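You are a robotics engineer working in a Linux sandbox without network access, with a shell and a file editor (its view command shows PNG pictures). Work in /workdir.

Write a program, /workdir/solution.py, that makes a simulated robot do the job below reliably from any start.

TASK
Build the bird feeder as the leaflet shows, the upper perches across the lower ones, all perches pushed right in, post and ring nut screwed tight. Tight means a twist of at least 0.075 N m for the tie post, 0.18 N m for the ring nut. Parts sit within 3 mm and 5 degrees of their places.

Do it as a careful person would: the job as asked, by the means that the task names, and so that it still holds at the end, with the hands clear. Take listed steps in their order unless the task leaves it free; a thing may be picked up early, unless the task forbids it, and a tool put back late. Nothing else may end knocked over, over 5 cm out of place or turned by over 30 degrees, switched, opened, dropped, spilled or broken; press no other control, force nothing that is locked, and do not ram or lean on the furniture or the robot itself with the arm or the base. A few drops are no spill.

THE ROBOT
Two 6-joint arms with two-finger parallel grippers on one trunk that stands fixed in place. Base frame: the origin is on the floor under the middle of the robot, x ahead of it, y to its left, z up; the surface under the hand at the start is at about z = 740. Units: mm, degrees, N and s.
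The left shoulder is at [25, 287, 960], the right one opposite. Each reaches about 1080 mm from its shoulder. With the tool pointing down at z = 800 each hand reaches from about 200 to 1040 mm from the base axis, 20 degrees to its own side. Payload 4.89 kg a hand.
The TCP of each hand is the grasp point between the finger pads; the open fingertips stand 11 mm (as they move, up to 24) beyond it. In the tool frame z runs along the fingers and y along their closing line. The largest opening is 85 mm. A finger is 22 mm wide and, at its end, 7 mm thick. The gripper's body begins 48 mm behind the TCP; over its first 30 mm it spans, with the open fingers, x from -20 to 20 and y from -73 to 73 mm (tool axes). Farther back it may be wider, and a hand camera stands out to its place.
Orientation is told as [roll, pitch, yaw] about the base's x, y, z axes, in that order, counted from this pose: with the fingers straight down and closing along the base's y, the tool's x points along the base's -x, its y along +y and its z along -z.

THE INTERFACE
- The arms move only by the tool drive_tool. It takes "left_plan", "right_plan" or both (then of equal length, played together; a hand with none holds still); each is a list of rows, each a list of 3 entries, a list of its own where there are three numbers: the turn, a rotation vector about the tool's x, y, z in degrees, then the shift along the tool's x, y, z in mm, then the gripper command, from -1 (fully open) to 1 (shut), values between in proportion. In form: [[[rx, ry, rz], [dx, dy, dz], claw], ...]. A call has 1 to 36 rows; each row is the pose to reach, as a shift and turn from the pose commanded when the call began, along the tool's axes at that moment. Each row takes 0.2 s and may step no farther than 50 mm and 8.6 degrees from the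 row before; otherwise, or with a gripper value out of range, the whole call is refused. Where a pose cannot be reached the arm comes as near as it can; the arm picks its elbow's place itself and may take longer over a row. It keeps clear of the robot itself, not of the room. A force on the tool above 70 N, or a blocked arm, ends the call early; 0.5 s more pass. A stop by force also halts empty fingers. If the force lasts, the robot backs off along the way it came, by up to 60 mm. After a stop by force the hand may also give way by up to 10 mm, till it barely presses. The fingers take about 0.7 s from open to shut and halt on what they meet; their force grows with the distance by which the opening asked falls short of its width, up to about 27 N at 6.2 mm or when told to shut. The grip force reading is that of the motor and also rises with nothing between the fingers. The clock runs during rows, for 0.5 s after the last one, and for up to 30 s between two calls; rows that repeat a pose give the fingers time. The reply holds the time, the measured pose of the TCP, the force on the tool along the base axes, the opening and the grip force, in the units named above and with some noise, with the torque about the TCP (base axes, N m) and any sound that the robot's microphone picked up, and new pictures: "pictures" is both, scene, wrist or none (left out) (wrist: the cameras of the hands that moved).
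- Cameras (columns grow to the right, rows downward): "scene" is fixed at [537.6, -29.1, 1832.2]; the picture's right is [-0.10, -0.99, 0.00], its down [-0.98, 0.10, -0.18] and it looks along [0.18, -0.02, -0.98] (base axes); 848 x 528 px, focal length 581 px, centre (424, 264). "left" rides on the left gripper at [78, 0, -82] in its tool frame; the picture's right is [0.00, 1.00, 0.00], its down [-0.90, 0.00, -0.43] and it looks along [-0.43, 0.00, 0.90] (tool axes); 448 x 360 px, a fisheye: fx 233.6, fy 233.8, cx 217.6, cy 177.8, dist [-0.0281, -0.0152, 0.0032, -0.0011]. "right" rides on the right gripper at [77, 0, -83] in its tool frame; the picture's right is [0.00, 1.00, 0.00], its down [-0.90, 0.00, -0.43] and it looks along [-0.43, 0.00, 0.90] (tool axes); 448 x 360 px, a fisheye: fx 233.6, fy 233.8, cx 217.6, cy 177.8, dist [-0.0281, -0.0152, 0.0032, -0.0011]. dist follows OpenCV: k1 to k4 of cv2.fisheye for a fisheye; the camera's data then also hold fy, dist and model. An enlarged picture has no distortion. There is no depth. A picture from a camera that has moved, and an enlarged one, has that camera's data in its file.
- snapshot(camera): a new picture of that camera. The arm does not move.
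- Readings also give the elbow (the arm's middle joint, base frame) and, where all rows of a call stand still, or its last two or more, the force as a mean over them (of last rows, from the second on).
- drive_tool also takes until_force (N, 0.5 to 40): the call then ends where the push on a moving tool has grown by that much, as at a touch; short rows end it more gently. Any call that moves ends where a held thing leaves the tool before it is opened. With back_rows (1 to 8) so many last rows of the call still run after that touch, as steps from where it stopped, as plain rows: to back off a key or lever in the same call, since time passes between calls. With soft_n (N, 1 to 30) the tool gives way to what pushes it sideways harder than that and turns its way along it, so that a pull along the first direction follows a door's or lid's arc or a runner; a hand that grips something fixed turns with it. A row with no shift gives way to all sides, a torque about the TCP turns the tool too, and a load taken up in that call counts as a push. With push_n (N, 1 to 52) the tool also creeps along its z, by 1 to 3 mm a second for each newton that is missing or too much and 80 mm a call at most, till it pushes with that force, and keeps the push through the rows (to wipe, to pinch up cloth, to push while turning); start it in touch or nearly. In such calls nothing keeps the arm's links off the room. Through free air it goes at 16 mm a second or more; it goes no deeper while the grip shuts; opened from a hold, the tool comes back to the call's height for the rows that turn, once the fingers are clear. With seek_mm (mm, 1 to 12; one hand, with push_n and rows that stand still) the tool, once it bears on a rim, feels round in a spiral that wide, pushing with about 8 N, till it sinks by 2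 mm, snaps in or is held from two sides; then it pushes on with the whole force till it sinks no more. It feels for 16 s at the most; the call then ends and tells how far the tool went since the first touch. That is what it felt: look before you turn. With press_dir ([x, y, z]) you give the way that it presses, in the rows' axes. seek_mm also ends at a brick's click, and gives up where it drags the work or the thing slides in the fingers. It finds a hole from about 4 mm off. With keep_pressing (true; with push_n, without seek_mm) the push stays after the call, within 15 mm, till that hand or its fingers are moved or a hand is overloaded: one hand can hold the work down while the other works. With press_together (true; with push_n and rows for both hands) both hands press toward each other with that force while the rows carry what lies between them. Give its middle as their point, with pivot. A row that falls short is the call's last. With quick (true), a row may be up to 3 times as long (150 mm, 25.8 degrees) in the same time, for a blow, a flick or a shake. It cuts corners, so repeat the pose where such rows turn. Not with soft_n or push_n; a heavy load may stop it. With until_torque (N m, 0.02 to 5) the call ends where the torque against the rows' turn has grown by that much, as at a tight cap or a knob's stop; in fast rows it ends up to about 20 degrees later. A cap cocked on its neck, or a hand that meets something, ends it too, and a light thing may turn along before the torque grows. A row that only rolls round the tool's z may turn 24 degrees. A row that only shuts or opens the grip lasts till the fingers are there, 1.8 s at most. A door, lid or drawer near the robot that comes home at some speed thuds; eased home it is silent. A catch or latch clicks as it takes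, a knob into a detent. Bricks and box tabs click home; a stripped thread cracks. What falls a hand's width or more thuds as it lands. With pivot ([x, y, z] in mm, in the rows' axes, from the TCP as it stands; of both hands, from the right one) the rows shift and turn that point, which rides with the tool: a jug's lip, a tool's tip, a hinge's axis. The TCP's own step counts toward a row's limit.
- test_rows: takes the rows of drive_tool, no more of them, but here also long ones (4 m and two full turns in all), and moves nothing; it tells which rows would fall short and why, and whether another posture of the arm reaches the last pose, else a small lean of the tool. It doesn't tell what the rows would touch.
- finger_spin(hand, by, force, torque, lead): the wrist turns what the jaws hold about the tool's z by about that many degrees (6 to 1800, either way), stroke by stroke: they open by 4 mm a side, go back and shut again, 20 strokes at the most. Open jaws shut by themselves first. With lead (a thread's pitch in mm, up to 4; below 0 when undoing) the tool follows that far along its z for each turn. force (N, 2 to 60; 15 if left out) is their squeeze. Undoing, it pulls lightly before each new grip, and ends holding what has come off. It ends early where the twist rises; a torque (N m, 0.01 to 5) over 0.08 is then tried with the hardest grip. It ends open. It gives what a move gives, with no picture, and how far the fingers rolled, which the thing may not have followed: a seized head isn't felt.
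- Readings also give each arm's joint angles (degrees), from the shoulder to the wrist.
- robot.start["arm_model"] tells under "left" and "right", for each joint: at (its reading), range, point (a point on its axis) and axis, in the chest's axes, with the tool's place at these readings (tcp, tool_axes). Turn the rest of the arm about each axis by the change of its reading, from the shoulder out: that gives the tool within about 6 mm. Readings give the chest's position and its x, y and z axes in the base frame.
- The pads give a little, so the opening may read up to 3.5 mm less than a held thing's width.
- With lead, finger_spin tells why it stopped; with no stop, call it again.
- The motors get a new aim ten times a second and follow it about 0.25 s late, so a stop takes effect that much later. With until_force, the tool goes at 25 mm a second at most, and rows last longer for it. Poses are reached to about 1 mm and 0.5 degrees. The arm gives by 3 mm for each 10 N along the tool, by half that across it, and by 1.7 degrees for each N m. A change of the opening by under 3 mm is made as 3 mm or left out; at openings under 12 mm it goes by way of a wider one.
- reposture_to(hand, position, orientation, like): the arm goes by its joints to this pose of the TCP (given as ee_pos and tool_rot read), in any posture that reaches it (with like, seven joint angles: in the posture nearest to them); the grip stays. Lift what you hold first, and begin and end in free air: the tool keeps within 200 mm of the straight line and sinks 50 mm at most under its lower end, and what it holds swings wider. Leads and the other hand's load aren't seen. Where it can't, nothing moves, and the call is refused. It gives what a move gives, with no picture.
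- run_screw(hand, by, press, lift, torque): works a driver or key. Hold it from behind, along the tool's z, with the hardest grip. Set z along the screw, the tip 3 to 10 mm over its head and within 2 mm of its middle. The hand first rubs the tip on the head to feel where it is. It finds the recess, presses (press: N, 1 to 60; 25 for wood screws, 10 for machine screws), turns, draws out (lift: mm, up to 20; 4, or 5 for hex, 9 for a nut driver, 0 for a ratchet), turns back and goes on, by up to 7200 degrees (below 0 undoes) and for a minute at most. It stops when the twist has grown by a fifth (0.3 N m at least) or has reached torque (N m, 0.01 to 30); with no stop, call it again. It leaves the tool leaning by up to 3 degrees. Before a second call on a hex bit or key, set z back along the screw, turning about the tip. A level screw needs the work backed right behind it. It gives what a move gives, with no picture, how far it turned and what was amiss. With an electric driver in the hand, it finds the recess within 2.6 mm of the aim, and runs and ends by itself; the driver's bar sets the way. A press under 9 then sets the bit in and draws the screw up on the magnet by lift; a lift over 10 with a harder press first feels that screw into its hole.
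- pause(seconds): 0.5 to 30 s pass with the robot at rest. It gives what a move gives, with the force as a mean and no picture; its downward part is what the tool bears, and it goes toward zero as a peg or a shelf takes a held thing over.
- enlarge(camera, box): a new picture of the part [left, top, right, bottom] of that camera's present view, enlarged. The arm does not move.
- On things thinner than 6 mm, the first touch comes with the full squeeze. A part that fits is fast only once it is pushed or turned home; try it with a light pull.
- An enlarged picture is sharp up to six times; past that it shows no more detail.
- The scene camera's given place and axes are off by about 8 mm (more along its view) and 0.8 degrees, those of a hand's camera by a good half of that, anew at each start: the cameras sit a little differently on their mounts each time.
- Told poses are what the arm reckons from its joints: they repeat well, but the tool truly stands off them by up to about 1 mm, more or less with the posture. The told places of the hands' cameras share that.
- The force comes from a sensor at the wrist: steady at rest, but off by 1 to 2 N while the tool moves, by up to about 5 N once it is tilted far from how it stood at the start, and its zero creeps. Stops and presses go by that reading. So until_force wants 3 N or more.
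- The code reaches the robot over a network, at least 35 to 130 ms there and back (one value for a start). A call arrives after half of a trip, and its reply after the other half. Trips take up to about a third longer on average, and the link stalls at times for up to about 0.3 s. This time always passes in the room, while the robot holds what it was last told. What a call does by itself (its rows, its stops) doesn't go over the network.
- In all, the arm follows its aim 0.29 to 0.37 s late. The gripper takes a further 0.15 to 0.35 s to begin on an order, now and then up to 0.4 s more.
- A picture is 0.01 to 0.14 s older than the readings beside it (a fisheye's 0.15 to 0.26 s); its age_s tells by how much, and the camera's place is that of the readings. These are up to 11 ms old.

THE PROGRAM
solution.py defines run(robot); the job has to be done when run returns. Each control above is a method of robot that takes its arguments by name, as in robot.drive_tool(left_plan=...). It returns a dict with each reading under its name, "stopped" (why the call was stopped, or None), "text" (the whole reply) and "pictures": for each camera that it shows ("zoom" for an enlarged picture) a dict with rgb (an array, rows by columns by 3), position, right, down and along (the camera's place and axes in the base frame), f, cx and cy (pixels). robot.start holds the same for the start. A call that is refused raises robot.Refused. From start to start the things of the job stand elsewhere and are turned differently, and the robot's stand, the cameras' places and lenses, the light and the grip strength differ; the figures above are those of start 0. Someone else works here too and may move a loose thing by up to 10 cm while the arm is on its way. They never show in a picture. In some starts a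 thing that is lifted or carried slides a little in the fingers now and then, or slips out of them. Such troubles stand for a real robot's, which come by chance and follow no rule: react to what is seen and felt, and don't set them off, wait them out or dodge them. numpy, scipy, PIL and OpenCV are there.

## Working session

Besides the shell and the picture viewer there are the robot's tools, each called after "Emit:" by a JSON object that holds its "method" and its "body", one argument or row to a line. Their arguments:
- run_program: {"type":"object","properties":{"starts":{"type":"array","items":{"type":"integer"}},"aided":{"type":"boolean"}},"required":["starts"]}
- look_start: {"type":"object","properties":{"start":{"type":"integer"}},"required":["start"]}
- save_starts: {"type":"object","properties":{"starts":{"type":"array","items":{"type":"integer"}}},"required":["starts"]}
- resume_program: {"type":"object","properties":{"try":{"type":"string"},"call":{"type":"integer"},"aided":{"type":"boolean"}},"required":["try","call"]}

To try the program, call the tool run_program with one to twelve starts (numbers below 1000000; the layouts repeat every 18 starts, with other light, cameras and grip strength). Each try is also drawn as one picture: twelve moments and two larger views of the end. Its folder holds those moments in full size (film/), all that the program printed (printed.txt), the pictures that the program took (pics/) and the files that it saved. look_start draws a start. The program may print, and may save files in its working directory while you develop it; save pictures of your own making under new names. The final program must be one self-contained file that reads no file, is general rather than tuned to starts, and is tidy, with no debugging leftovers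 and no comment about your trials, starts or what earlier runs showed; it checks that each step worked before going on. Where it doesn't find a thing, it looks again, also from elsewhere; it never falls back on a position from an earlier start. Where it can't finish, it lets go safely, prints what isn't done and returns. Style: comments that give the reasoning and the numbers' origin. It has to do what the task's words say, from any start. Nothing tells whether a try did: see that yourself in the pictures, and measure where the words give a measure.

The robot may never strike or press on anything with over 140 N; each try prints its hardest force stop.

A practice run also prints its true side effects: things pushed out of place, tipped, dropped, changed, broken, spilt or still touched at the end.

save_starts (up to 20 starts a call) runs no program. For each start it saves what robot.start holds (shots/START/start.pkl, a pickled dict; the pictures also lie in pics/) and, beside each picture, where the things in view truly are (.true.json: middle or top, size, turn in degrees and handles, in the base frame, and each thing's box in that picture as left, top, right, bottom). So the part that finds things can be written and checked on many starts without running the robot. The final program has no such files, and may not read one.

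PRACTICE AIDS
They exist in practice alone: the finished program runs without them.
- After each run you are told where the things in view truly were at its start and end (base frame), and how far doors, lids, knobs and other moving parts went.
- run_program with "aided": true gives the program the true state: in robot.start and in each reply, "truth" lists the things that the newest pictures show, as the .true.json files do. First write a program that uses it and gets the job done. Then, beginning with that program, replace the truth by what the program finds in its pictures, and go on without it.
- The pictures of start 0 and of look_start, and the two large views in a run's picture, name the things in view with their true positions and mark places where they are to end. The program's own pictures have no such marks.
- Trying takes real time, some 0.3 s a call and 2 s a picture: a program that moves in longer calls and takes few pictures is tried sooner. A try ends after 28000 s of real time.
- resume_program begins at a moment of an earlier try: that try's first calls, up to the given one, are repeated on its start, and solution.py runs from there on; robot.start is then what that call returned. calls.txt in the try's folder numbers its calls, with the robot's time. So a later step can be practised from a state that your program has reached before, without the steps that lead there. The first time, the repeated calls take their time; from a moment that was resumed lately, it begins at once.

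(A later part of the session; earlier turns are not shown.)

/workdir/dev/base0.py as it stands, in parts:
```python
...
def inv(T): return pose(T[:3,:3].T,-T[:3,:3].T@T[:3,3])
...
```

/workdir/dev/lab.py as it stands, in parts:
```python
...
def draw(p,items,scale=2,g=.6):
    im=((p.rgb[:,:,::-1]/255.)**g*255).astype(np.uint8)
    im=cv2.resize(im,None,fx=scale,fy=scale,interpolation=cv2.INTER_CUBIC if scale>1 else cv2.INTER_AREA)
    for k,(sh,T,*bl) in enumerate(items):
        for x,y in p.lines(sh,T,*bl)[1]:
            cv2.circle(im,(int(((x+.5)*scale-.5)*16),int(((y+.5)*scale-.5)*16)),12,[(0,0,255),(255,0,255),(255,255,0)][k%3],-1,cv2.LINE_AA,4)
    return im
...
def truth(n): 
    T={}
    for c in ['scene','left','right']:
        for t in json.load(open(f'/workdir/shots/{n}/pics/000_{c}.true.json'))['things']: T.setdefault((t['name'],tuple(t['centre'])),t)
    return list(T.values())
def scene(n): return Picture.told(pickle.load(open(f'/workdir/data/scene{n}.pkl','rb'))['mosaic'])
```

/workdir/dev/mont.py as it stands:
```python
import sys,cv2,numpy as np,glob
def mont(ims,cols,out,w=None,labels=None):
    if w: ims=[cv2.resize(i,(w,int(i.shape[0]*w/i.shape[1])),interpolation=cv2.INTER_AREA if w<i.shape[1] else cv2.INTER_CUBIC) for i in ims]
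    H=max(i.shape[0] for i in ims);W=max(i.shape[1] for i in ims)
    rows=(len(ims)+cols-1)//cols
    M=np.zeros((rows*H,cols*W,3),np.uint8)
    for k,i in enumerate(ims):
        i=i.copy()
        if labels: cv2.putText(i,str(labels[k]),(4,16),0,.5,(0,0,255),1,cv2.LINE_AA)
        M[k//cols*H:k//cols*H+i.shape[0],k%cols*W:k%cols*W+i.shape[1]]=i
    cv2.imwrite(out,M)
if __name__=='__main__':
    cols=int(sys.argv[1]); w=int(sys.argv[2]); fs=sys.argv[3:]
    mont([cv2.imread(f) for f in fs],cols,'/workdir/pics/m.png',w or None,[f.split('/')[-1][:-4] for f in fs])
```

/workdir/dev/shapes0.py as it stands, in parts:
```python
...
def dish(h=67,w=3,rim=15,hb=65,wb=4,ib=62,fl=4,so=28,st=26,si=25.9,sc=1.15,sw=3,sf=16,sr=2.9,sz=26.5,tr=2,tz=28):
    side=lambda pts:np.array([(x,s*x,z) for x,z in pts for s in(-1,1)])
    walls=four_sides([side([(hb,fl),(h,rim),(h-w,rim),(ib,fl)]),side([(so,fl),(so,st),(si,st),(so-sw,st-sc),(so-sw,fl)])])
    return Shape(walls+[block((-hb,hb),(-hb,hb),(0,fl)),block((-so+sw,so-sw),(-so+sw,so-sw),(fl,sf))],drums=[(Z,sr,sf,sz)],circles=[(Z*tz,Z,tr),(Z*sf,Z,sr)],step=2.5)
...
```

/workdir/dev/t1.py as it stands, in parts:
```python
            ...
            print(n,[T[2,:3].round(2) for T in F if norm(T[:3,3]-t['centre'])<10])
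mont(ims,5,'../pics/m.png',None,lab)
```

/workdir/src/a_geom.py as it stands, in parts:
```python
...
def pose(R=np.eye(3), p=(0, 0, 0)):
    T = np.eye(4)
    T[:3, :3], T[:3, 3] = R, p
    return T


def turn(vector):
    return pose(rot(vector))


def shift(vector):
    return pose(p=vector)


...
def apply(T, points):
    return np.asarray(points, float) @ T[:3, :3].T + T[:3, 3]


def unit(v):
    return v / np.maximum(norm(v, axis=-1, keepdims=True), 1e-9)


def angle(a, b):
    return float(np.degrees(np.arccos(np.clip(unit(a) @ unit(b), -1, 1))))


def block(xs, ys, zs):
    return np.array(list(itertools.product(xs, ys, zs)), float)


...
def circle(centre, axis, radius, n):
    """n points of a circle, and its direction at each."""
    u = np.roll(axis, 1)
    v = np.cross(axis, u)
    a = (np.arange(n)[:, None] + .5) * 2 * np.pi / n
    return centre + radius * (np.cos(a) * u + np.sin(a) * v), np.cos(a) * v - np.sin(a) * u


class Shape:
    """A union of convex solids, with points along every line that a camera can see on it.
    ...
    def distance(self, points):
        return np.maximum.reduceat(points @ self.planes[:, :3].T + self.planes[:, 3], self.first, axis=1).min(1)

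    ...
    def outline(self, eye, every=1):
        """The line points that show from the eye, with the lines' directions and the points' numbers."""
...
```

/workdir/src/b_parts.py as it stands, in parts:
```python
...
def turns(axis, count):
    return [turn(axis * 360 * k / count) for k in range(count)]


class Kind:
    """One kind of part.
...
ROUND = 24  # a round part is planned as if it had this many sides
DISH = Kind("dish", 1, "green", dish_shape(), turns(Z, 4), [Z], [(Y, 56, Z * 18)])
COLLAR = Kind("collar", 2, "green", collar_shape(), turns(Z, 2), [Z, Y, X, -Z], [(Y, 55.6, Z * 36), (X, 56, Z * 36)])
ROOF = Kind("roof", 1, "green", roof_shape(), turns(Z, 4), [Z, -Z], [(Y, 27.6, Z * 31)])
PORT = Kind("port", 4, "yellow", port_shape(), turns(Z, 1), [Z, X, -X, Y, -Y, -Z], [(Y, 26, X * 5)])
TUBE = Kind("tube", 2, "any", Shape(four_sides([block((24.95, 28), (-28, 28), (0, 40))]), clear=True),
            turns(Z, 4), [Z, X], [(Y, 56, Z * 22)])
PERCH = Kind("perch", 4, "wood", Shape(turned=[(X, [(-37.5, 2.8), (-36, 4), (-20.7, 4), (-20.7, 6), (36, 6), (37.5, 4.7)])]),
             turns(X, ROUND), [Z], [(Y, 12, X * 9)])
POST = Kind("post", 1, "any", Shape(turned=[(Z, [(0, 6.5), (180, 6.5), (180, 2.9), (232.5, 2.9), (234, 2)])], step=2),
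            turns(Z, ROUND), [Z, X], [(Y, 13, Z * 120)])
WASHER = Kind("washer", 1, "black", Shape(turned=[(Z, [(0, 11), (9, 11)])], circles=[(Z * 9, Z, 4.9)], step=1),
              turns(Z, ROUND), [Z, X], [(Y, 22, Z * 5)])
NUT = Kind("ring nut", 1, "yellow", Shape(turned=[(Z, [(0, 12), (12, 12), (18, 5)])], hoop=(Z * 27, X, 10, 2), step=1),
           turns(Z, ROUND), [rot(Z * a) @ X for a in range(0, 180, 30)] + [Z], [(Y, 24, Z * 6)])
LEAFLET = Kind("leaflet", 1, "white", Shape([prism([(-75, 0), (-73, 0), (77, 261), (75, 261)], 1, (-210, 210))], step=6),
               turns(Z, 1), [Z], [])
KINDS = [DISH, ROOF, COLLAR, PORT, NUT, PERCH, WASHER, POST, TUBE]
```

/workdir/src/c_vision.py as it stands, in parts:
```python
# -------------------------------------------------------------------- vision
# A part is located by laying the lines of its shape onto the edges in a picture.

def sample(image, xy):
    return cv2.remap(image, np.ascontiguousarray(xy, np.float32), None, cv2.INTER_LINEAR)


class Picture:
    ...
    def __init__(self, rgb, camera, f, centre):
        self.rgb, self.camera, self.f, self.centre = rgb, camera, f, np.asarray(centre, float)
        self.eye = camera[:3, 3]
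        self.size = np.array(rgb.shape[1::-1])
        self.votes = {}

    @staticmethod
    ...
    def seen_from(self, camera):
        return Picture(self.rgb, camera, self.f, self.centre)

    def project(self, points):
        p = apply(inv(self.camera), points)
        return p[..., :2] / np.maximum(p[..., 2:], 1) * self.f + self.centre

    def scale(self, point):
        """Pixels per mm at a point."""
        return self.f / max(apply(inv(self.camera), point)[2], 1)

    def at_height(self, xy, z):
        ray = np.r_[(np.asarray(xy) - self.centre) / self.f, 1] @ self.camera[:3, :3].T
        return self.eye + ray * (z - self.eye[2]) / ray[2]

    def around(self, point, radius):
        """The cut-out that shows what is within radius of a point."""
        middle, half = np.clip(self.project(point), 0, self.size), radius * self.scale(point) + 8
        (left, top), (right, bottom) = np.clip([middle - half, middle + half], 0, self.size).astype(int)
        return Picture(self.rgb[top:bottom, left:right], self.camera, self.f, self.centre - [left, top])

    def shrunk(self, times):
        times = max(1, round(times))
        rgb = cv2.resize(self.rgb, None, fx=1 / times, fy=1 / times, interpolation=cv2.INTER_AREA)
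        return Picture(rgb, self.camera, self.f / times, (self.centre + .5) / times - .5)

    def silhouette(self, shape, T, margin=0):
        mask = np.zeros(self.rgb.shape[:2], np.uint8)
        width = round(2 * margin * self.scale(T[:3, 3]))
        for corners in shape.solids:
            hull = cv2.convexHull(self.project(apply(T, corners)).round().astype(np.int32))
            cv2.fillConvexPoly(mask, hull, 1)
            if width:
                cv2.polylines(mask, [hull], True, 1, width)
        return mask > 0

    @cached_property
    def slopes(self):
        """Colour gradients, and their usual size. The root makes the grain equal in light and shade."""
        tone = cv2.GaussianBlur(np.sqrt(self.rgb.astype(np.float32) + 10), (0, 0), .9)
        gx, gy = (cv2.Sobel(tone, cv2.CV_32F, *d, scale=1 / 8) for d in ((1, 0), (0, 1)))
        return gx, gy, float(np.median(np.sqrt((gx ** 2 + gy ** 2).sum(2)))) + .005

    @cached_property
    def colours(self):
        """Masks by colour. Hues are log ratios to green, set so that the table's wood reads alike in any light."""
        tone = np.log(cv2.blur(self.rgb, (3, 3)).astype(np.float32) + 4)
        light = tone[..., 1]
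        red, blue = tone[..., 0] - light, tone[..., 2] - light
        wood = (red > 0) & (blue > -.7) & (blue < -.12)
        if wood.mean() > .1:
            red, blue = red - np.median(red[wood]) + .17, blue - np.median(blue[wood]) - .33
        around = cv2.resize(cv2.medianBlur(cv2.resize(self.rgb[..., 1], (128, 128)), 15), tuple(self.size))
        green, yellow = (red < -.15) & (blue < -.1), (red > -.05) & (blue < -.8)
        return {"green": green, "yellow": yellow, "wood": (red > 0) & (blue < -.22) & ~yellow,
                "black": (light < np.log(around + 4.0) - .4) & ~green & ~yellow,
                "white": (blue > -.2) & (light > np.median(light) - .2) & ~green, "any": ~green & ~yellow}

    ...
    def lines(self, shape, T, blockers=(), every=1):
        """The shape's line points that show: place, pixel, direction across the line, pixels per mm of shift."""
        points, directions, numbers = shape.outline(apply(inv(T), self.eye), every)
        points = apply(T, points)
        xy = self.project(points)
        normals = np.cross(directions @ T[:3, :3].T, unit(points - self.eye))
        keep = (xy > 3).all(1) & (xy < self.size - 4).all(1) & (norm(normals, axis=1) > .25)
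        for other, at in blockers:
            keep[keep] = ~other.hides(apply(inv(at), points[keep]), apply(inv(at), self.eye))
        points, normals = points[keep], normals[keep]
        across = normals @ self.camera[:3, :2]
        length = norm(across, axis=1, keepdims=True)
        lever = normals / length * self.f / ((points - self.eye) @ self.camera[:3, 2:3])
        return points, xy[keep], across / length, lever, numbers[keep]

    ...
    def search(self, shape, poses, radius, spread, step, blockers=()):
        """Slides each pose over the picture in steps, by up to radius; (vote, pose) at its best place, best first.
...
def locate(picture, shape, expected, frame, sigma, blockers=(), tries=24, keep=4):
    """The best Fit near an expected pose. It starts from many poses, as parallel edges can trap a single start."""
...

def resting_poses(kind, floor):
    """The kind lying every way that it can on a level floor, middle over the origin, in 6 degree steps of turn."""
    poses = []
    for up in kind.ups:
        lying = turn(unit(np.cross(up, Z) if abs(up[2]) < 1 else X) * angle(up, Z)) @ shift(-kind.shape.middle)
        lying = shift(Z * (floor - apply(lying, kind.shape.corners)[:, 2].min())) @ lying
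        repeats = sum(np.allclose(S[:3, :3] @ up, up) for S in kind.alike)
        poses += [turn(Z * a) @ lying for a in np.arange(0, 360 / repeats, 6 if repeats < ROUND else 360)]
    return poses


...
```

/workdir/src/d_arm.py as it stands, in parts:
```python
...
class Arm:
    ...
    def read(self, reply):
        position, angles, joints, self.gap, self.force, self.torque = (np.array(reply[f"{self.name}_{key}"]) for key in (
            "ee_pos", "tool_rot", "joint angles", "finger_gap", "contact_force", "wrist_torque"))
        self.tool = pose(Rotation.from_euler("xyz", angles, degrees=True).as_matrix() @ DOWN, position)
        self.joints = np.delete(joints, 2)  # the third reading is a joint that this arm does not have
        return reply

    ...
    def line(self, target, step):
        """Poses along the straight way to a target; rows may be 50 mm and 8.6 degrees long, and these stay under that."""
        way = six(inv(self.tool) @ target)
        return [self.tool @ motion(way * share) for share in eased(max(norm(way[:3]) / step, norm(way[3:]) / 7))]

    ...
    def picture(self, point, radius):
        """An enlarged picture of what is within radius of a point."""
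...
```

View /workdir/pics/m.png

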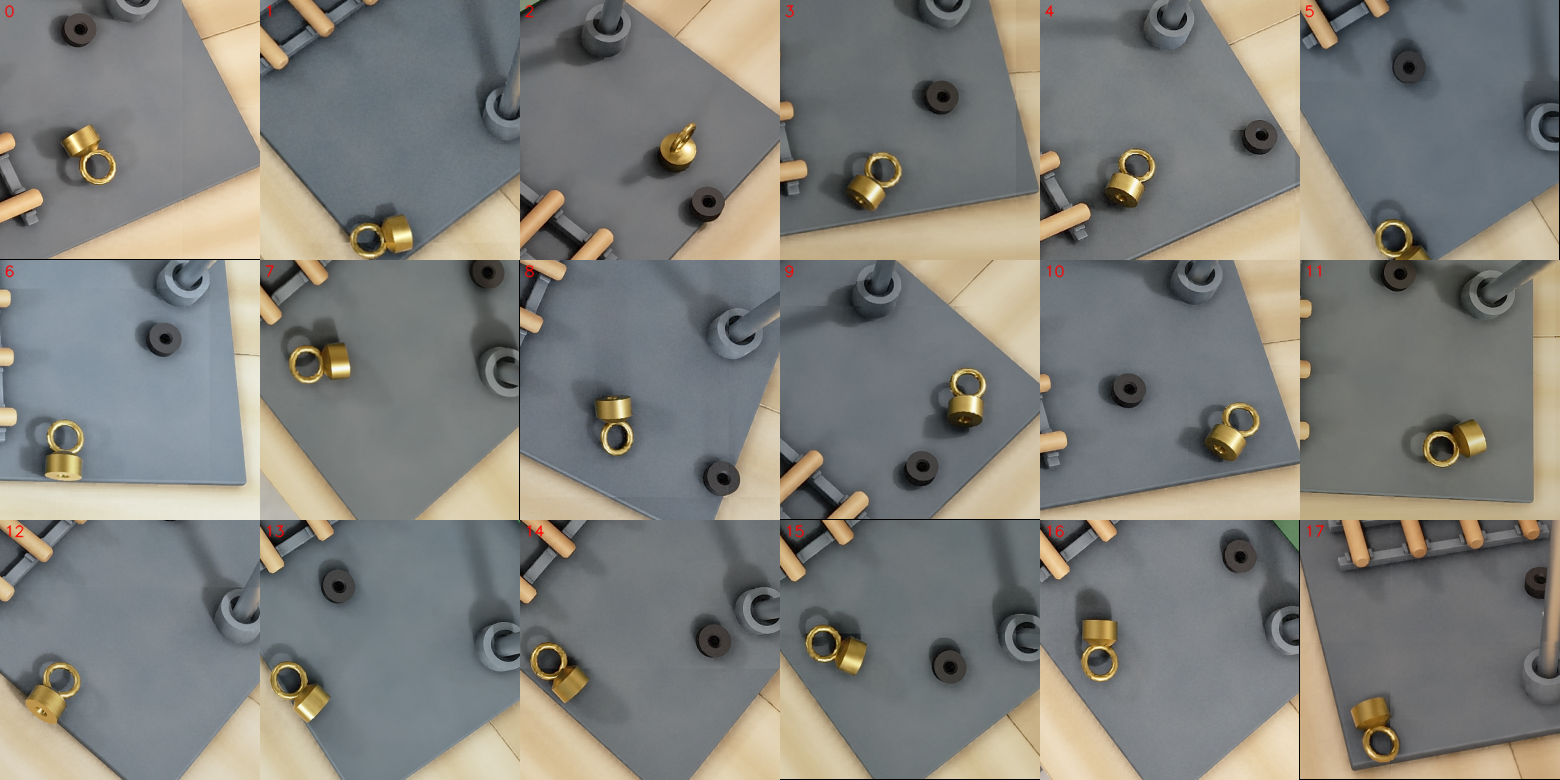

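```bash
cd /workdir; python3 - <<'E'
p='src/c_vision.py'; s=open(p).read()
a=s.index("def resting_poses"); 
s=s[:a]+'''def resting_poses(kind, up, floor):
    """The kind lying on a level floor with the given direction up, middle over the origin, in 6 degree steps of turn."""
    lying = turn(unit(np.cross(up, Z) if abs(up[2]) < 1 else X) * angle(up, Z)) @ shift(-kind.shape.middle)
    lying = shift(Z * (floor - apply(lying, kind.shape.corners)[:, 2].min())) @ lying
    repeats = sum(np.allclose(S[:3, :3] @ up, up) for S in kind.alike)
    return [turn(Z * a) @ lying for a in np.arange(0, 360 / repeats, 6 if repeats < ROUND else 360)]


def overlap(a, at_a, b, at_b):
    """Do two shapes claim the same space, or one stand within the other?"""
    if norm(apply(at_a, a.middle) - apply(at_b, b.middle)) > a.radius + b.radius:
        return False
    for shape, other, T in ((a, b, inv(at_b) @ at_a), (b, a, inv(at_a) @ at_b)):
        if np.mean(other.distance(apply(T, shape.points[::7])) < -.5) > .04:
            return True
    return False


def near_alike(kind, A, B, mm, degrees):
    """Are two poses of a part the same, within limits, if its symmetry is allowed for?"""
    if norm(apply(A, kind.shape.middle) - apply(B, kind.shape.middle)) > mm:
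        return False
    return any(np.trace((inv(A) @ B @ S)[:3, :3]) > 1 + 2 * np.cos(np.radians(degrees)) for S in kind.alike)


def recognise(picture, kind, ups, spot, known):
    """The best Fit of a part that lies near a spot with one of the given directions up, or None.

    known: (shape, pose) of what is accounted for. Their edges are no evidence for another part.
    """
    shape = kind.shape
    near = picture.around(spot, 2.1 * shape.radius + 10)
    if near.size.min() < 24:
        return None
    near = near.shrunk(near.scale(spot) * shape.radius / 110)
    for other, T in known:
        if not other.clear and norm(apply(T, other.middle) - spot) < other.radius + 2 * shape.radius + 150:
            near.ignored |= near.silhouette(other, T, 1)
    floor, trials = RACK_TOP - 3 if kind is PERCH else TRAY - 3, []
    for up in ups:
        poses = [shift(spot * [1, 1, 0]) @ T for T in resting_poses(kind, up, floor)]
        found, taken = near.search(shape, poses, shape.radius, np.diag([1, 1, 1e-4]), shape.radius / 25), []
        for vote, T in found[:10]:
            if vote > .75 * found[0][0] and not any(near_alike(kind, T, other, 8, 14) for _, other in taken):
                taken.append((vote, T))
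        trials += taken[:3]
    trials.sort(key=lambda trial: -trial[0])
    fits, lean = [], min(9, 450 / shape.radius)  # a part that lies across a tray's rim leans, the more the smaller it is
    for vote, T in trials[:10]:
        if vote < .6 * trials[0][0]:
            break
        for _ in range(2):
            fit = locate(near, shape, T, shift(apply(T, shape.middle)), [3, 3, 5, lean, lean, 3], tries=30, keep=2)
            T = fit.pose
            if fit.score < .2:
                break
        inside = near.silhouette(shape, T)
        if inside.any() and not any(overlap(shape, T, *other) for other in known):
            shown = fit.count / len(shape.outline(apply(inv(T), near.eye))[0])
            coloured = picture.coarse.colours[kind.colour][picture.coarse.silhouette(shape, T) | picture.coarse.ignored]
            fit.merit = fit.score * min(shown / .6, 1) - max(0, .4 - coloured.sum() / (len(coloured) + 1))
            fits.append(fit)
    return max(fits, key=lambda fit: fit.merit, default=None)


def find(picture, kind, wanted, known, within):
    """Fits of up to wanted parts of a kind that lie loose in a picture, best first. within(point): may one lie there?"""
    shape, coarse = kind.shape, picture.coarse
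    gate, fits = coarse.colours[kind.colour], []
    width = min(shape.radius, 60) * coarse.scale(coarse.at_height(coarse.size / 2, TRAY))
    telling = kind.colour in ("green", "yellow", "white")
    # Edges alone are weak evidence, so a part without a telling colour is first sought as it usually lies.
    for ups, least in [(kind.ups, LIKELY)] if telling else [(kind.ups[:1], LIKELY), (kind.ups[1:], SURE)]:
        if len(fits) >= wanted or not ups:
            break
        lure = (gate if telling else coarse.corners * cv2.blur(gate * 1.0, (9, 9))).astype(np.float32)
        for other, T in known + [(shape, fit.pose) for fit in fits]:
            lure[coarse.silhouette(other, T, 3)] = 0
        height, looks = apply(resting_poses(kind, ups[0], TRAY)[0], shape.middle)[2], 0
        for _ in range(400):
            heat = cv2.blur(lure, (int(width) | 1,) * 2)
            row, column = np.unravel_index(heat.argmax(), heat.shape)
            enough = sum(fit.merit > SURE for fit in fits) >= wanted
            if enough or heat.max() < (.06 if telling else .002) or looks >= 20 + 3 * wanted:
                break
            spot = coarse.at_height([column, row], height)
            cv2.circle(lure, (int(column), int(row)), int(.7 * width), 0, -1)
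            if not within(spot):
                continue
            looks += 1
            fit = recognise(picture, kind, ups, spot, known + [(shape, fit.pose) for fit in fits if fit.merit > SURE])
            if fit and fit.merit > least and within(apply(fit.pose, shape.middle)):
                rivals = [other for other in fits if overlap(shape, fit.pose, shape, other.pose)]
                if all(other.merit < fit.merit for other in rivals):
                    fits = [other for other in fits if other not in rivals] + [fit]
                if fit.merit > SURE:
                    lure[coarse.silhouette(shape, fit.pose, 3)] = 0
    return sorted(fits, key=lambda fit: -fit.merit)[:wanted]


class Table:
    """The table top, from a picture of it: its front edge, the wall at its left end, and where it is bare."""

    def __init__(self, picture, dish):
        self.xs, self.ys = np.arange(400, 1400, 4.0), np.arange(-1000, 1000, 4.0)
        xy = picture.coarse.project(block(self.xs, self.ys, (TABLE,))).reshape(len(self.xs), -1, 2)
        wood = sample(picture.coarse.colours["wood"].astype(np.float32), xy) > .5
        # Seams and knots are no obstacles.
        self.bare = cv2.medianBlur(wood.astype(np.uint8), 5) > 0
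        # The trays leave a rim of bare wood along the front edge, and the floor before it has none.
        across = self.bare[:, np.abs(self.ys - dish[1]) < 300].mean(1)
        self.front = min(self.xs[np.argmax(across > .6)], dish[0] - 70)
        along = self.bare[(self.xs > self.front) & (self.xs < self.front + 450)].mean(0)
        self.wall = max(self.ys[along > .4].max(initial=0), dish[1] + 500)

    def holds(self, point):
        return self.front - 20 < point[0] < self.front + 700 and self.wall - 1500 < point[1] < self.wall + 50
'''
s=s.replace("""# A part is located by laying the lines of its shape onto the edges in a picture.
""","""# A part is located by laying the lines of its shape onto the edges in a picture.

TABLE, TRAY, RACK_TOP = 740, 749, 756  # heights of what the parts lie on
LIKELY, SURE = .3, .47  # fits of the right part score from 0.4 to 0.8, those on mere clutter up to about 0.3

""")
s=s.replace("""        self.votes = {}
""","""        self.ignored, self.votes = np.zeros(rgb.shape[:2], bool), {}
""")
s=s.replace("""    def silhouette(self""","""    @cached_property
    def coarse(self):
        \"\"\"The picture at about a pixel per mm of the table.\"\"\"
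        return self.shrunk(self.scale(self.at_height(self.size / 2, TRAY)))

    def silhouette(self""")
s=s.replace("""        for other, at in blockers:
""","""        keep[keep] = ~self.ignored[tuple(xy[keep].round().astype(int).T[::-1])]
        for other, at in blockers:
""")
s=s.replace("[picture.coarse.silhouette(shape, T) | picture.coarse.ignored]","[picture.coarse.silhouette(shape, T)]")
s=s.replace("""        inside = near.silhouette(shape, T)
        if inside.any() and not any""","""        if fit.count and not any""")
open(p,'w').write(s)
p='src/b_parts.py'; s=open(p).read()
s=s.replace("""KINDS = [DISH, ROOF, COLLAR, PORT, NUT, PERCH, WASHER, POST, TUBE]""","""# What a perch and the post are presented in, each in the axes of its part.
CRADLE = Kind("rack", 0, "any", Shape([block((x - 4, x + 4), ys, zs) for x in (-12, 26) for ys, zs in (
    ((-21, 21), (-13, -6)), ((6, 9.6), (-6, -1)), ((-9.6, -6), (-6, -1)))]), [], [], [])
HOLDER = Kind("holder", 0, "any", Shape(turned=[(Z, [(0, 15.5), (20, 15.5)])]), [], [], [])
KINDS = [DISH, LEAFLET, ROOF, COLLAR, PORT, NUT, PERCH, POST, WASHER, TUBE]""")
open(p,'w').write(s)
E
cd dev; cat > o11.py <<'E'
from lab import *
out=pickle.load(open('../data/poses.pkl','rb'))
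for n in map(int,sys.argv[1:]):
    cam,things=out[n]; S=scene(n).seen_from(cam); tr=truth(n); D=things[0][1][:3,3]
    tb=Table(S,D)
    known=[]; line=[]; res=[]
    for k in KINDS:
        t0=time.time(); fs=find(S,k,k.count,known,tb.holds); known+=[(k.shape,f.pose) for f in fs]; res+=[(k.name,f.pose) for f in fs]
        s=''
        for f in fs:
            if k is PERCH: known.append((CRADLE.shape,shift(f.pose[:3,3])@turn(Z*np.degrees(np.arctan2(f.pose[1,0],f.pose[0,0])))))
            if k is POST: known.append((HOLDER.shape,f.pose))
            c=apply(f.pose,k.shape.middle); e=[(norm(c-t['centre']),t['tilt']) for t in tr if k.name in t['name'] and (k.name!='port' or 'collar' not in t['name'])]
            s+=f' {f.merit*100:.0f}'+(f'!{min(e)[0]:.0f}' if e and min(e)[0]>6 else '')
            tl=angle(f.pose[:3,2],Z)
            if e and k is not PERCH and abs(tl-min(e)[1])>6 and abs(180-tl-min(e)[1])>6: s+=f'T{tl:.0f}/{min(e)[1]:.0f}'
        line.append(f'{k.name[:4]}{s}'+(' MISSING' if len(fs)<k.count else '')+(f' ({time.time()-t0:.0f}s)' if time.time()-t0>3 else ''))
    print(n,tb.front,tb.wall,*line,flush=True)
    pickle.dump(res,open(f'../data/found{n}.pkl','wb'))
E
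export OMP_NUM_THREADS=1; (python3 o11.py 0 1 2 3 4 5 6 7 8 > /tmp/a.txt 2>&1 &  python3 o11.py 9 10 11 12 13 14 15 16 17 > /tmp/b.txt 2>&1; wait); cat /tmp/a.txt /tmp/b.txt
```

```text
0 576.0 628.0 dish 58 leaf 53 roof 56 coll 59 56 port 72!6 71!9T84/90 69 54 ring 55 perc 67 65 63 63 post 45!7 wash 64 tube 39!438T9/0 36!635T16/0 (7s)
1 616.0 680.0 dish 53 leaf 31 (6s) roof 41 (6s) coll 46 44 (15s) port 61 55 54 53 (4s) ring 47 perc 66 63 62 MISSING (6s) post 55 wash 49 tube 49 47 (4s)
2 576.0 628.0 dish 49 leaf 67 roof 60 coll 49 48 port 67 63 59 54 (4s) ring 63 perc 67 66 65 64 (7s) post 50!6 wash 66 tube 63 60
3 572.0 680.0 dish 45 (6s) leaf 57 roof 60 coll 54 52 (6s) port 65 57 56 54 (3s) ring 46 (21s) perc 62 61 60 30!235 (6s) post 41!6 (3s) wash 64 tube 41!495 38!488 (6s)
4 572.0 696.0 dish 45 (6s) leaf 47 roof 57 coll 58 52 (5s) port 66 65 65 61 (4s) ring 46 (9s) perc 66 62 62 MISSING (8s) post 39 (4s) wash 61 tube 64 35!471 (6s)
5 576.0 628.0 dish 51 leaf 61 roof 67 coll 47 46 (5s) port 71 64 63 56 (3s) ring 48 perc 70 70 69 69 post 35!491T11/0 wash 59 tube 54 48 (3s)
6 624.0 532.0 dish 51 leaf 55 roof 60 coll 56 56 port 65 64 62 60 (4s) ring 50 perc 64 64 63 MISSING (7s) post 38 (3s) wash 66 tube 37!570 35!467 (8s)
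7 628.0 584.0 dish 53 leaf 55 roof 55!6 coll 56 49 port 63 59 57 53 (4s) ring 52 perc 69 67 66 66 post 41 wash 67 tube 65 53
8 572.0 580.0 dish 49 leaf 67 (3s) roof 51 coll 46 46 (4s) port 64 62 60 59 ring 34 perc 69 68 68 67 post 40 wash 65 tube 61 54
9 676.0 624.0 dish 51 leaf 69 roof 58 coll 57 54 port 73 61 61 58 ring 34 perc 66 64 64 39!416 (7s) post 50!315 wash 64 tube 66 55!9T12/0 (5s)
10 620.0 508.0 dish 50 leaf 53 roof 58!6 coll 52 46 (4s) port 71 68 63 60 ring 50 perc 65 61 61 34!413 (6s) post 36 wash 66 tube 61 50
11 516.0 756.0 dish 49 leaf 52 roof 61 coll 65 61 port 81 62 61 57!7 (8s) ring 56 (8s) perc 69 69 67 67 (7s) post 42!698 (3s) wash 61 tube 36!356 36!313 (8s)
12 568.0 724.0 dish 52 leaf 49 roof 53 coll 51 49 port 67 62 62 50 ring 53 perc 67 66 65 64 post 52T6/0 wash 58 tube 57 51
13 576.0 628.0 dish 50 leaf 50 roof 61 coll 64 59 port 73 66 64 60 (4s) ring 55 perc 74 74 72 70 post 56 wash 70 tube 74 59
14 676.0 732.0 dish 52 leaf 58 (4s) roof 66 coll 48 45 port 64 63 61 57 (5s) ring 56 perc 72 71 70 70 post 49 wash 62 tube 64 47 (4s)
15 576.0 684.0 dish 47 (6s) leaf 56 roof 59 coll 56 47 port 65 62 58 58 (5s) ring 51 perc 71 71 71 70 post 46 (4s) wash 67 tube 52T18/10 39!562 (8s)
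16 576.0 680.0 dish 47 leaf 53 roof 58 coll 51 46 port 76!6 65 64 43T64/23 (8s) ring 56 perc 71 70 70 70 post 47 wash 57 tube 59 51
17 460.0 996.0 dish 41!8 (5s) leaf MISSING roof 42 (4s) coll 50 39!9 (5s) port 61!10 56 54 53 (13s) ring 44 (14s) perc 69 66 53!482 45!297 (8s) post 42!6 (3s) wash 57 tube 49 MISSING (14s)
```

```bash
cd /workdir/dev; cat > t3.py <<'E'
from lab import *
out=pickle.load(open('../data/poses.pkl','rb'))
ims=[]
for n in (11,17,1,6):
    cam,things=out[n]; S=scene(n).seen_from(cam); D=things[0][1][:3,3]; tb=Table(S,D)
    xy = S.coarse.project(block(tb.xs, tb.ys, (TABLE,))).reshape(len(tb.xs), -1, 2)
    im=sample(cv2.blur(S.coarse.rgb,(3,3)),xy)[::-1,::-1]; t=np.log(im+4.0)
    ims+=[im[:,:,::-1].copy(),cv2.applyColorMap(np.clip((t[...,1]-t[...,2])*300,0,255).astype(np.uint8),cv2.COLORMAP_JET),np.repeat(tb.bare[::-1,::-1,None],3,2).astype(np.uint8)*255]
mont(ims,3,'../pics/m.png',None)
E
python3 t3.py
```

```text
(no output)
```

View /workdir/pics/m.png

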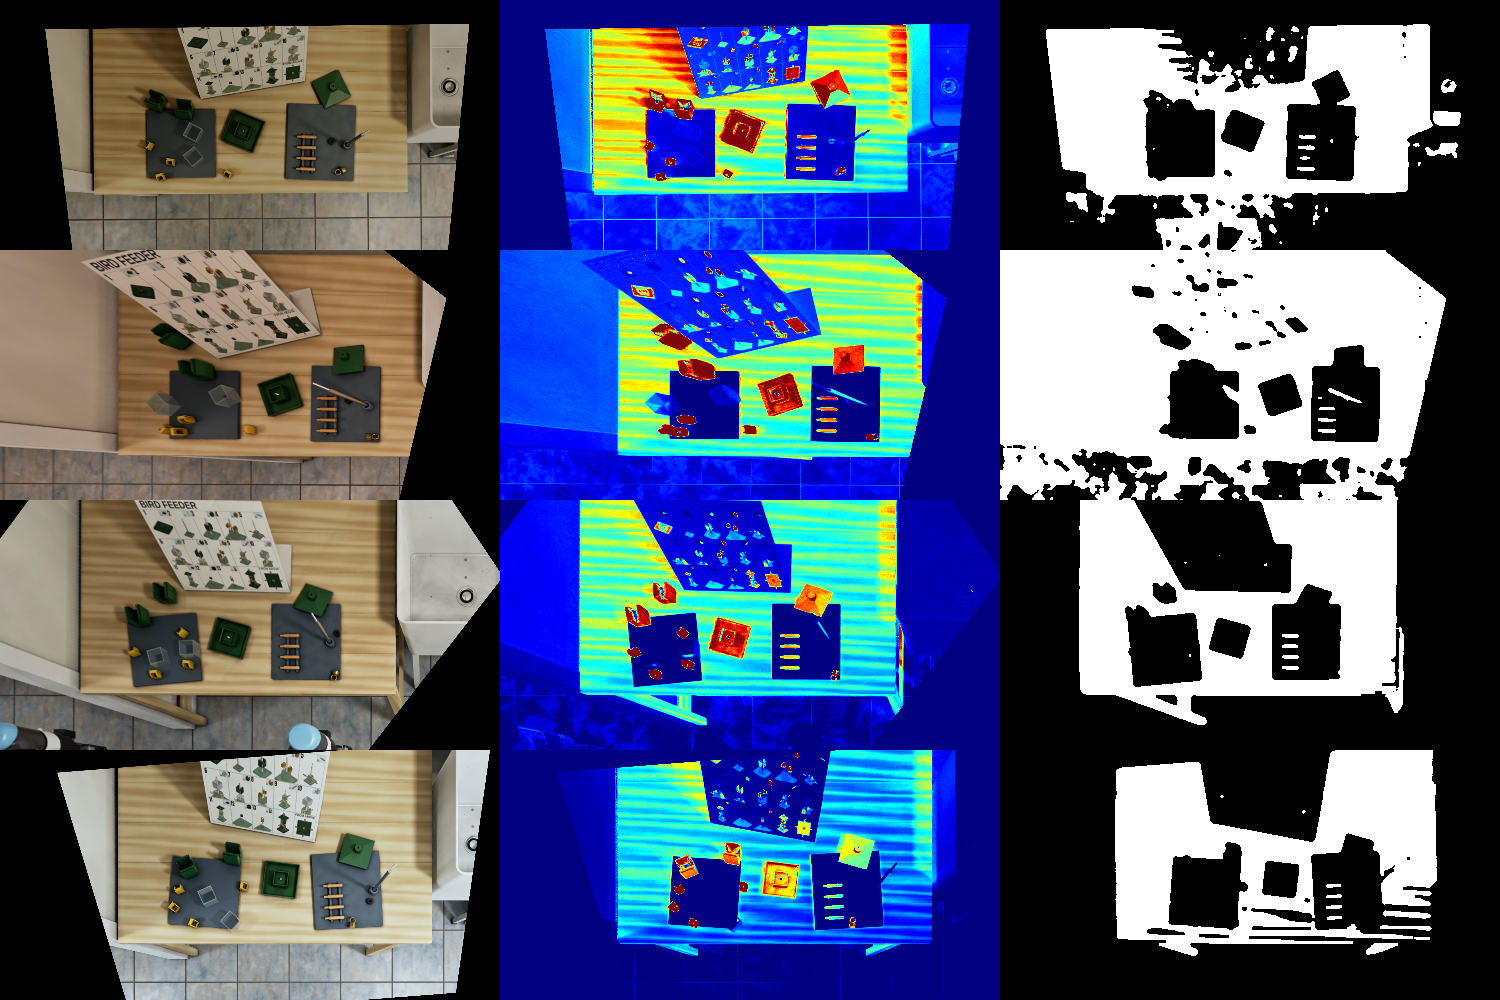

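```bash
cd /workdir; python3 - <<'E'
p='src/c_vision.py'; s=open(p).read()
s=s.replace("""        wood = (red > 0) & (blue > -.7) & (blue < -.12)
        if wood.mean() > .1:
            red, blue""","""        wood = (red > 0) & (blue > -.75) & (blue < -.12)
        if wood.mean() > .1:
            # Under a warm light the walls and the floor pass as well; the wood is the yellower half.
            wood &= blue < blue[wood].mean()
            red, blue""")
s=s.replace("np.median(blue[wood]) - .33","np.median(blue[wood]) - .37").replace("(red > 0) & (blue < -.22) & ~yellow","(red > 0) & (blue < -.19) & ~yellow").replace('"white": (blue > -.2)','"white": (blue > -.19)')
s=s.replace("""            cv2.circle(lure, (int(column), int(row)), int(.7 * width), 0, -1)
            if not within(spot):
                continue
            looks += 1
            fit = recognise(picture, kind, ups, spot, known + [(shape, fit.pose) for fit in fits if fit.merit > SURE])
            if fit and fit.merit > least and within(apply(fit.pose, shape.middle)):
                rivals = [other for other in fits if overlap(shape, fit.pose, shape, other.pose)]
                if all(other.merit < fit.merit for other in rivals):
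                    fits = [other for other in fits if other not in rivals] + [fit]
                if fit.merit > SURE:
                    lure[coarse.silhouette(shape, fit.pose, 3)] = 0
""","""            looks += within(spot)
            fit = within(spot) and recognise(picture, kind, ups, spot, known + [(shape, f.pose) for f in fits if f.merit > SURE])
            if fit and fit.merit > least and within(apply(fit.pose, shape.middle)):
                rivals = [other for other in fits if overlap(shape, fit.pose, shape, other.pose)]
                if all(other.merit < fit.merit for other in rivals):
                    fits = [other for other in fits if other not in rivals] + [fit]
                if fit.merit > SURE and fit in fits:
                    # What was found may be a neighbour of what drew the look, so the spot stays open.
                    lure[coarse.silhouette(shape, fit.pose, 3)] = 0
                    continue
            cv2.circle(lure, (int(column), int(row)), int(.7 * width), 0, -1)
""")
open(p,'w').write(s)
p='src/b_parts.py'; s=open(p).read()
s=s.replace("""HOLDER = Kind("holder", 0, "any", Shape(turned=[(Z, [(0, 15.5), (20, 15.5)])]), [], [], [])""",
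"""HOLDER = Kind("holder", 0, "any", Shape(turned=[(Z, [(0, 15.5), (20, 15.5)])], circles=[(Z * 20, Z, 10)], step=.7),
              turns(Z, ROUND), [Z], [])""")
open(p,'w').write(s)
E
cd dev; cat > t4.py <<'E'
from lab import *
out=pickle.load(open('../data/poses.pkl','rb')); K={k.name:k for k in KINDS}
ims=[]
for n in (0,3,4,6,11,15,17):
    cam,things=out[n]; S=scene(n).seen_from(cam)
    known=[(K[nm].shape,T) for nm,T in pickle.load(open(f'../data/found{n}.pkl','rb')) if nm!='tube']
    for t in truth(n):
        if 'tube' in t['name']:
            c=np.array(t['centre'],float); f=recognise(S,TUBE,[Z],c+[5,5,0],known)
            xy=S.coarse.project(c).astype(int); w=40; heat=cv2.blur(S.coarse.corners,(w|1,w|1))
            print(n,t['tilt'],f and (round(f.score,2),round(f.merit,2),(apply(f.pose,TUBE.shape.middle)-c).round()),heat[xy[1],xy[0]].round(4))
            p=S.around(c,60); ims.append(draw(p,[(TUBE.shape,f.pose)] if f else [],230/p.size.max()))
mont(ims,7,'../pics/m.png')
E
python3 t4.py
```

```text
0 0 (0.71, 0.71, array([-1., -1.,  1.])) 0.0105
0 0 (0.67, 0.67, array([-1., -0.,  1.])) 0.0046
3 0 (0.6, 0.6, array([-2., -1.,  1.])) 0.0313
3 0 (0.39, 0.39, array([-2., -1.,  4.])) 0.0061
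4 0 (0.67, 0.67, array([ 0., -0.,  1.])) 0.0216
4 0 (0.64, 0.64, array([-0., -0.,  1.])) 0.024
6 0 (0.63, 0.63, array([-1., -0.,  2.])) 0.0164
6 0 (0.56, 0.56, array([-0.,  0.,  1.])) 0.0082
11 0 (0.74, 0.74, array([-2., -0.,  1.])) 0.0139
11 0 (0.66, 0.66, array([-2., -0., -1.])) 0.0054
15 0 (0.62, 0.62, array([-2.,  0.,  1.])) 0.036
15 10 (0.53, 0.53, array([-0.,  4., -3.])) 0.051
17 0 (0.51, 0.51, array([ 2.,  1., -0.])) 0.0465
17 0 (0.53, 0.53, array([ 0., -2.,  1.])) 0.0367
```

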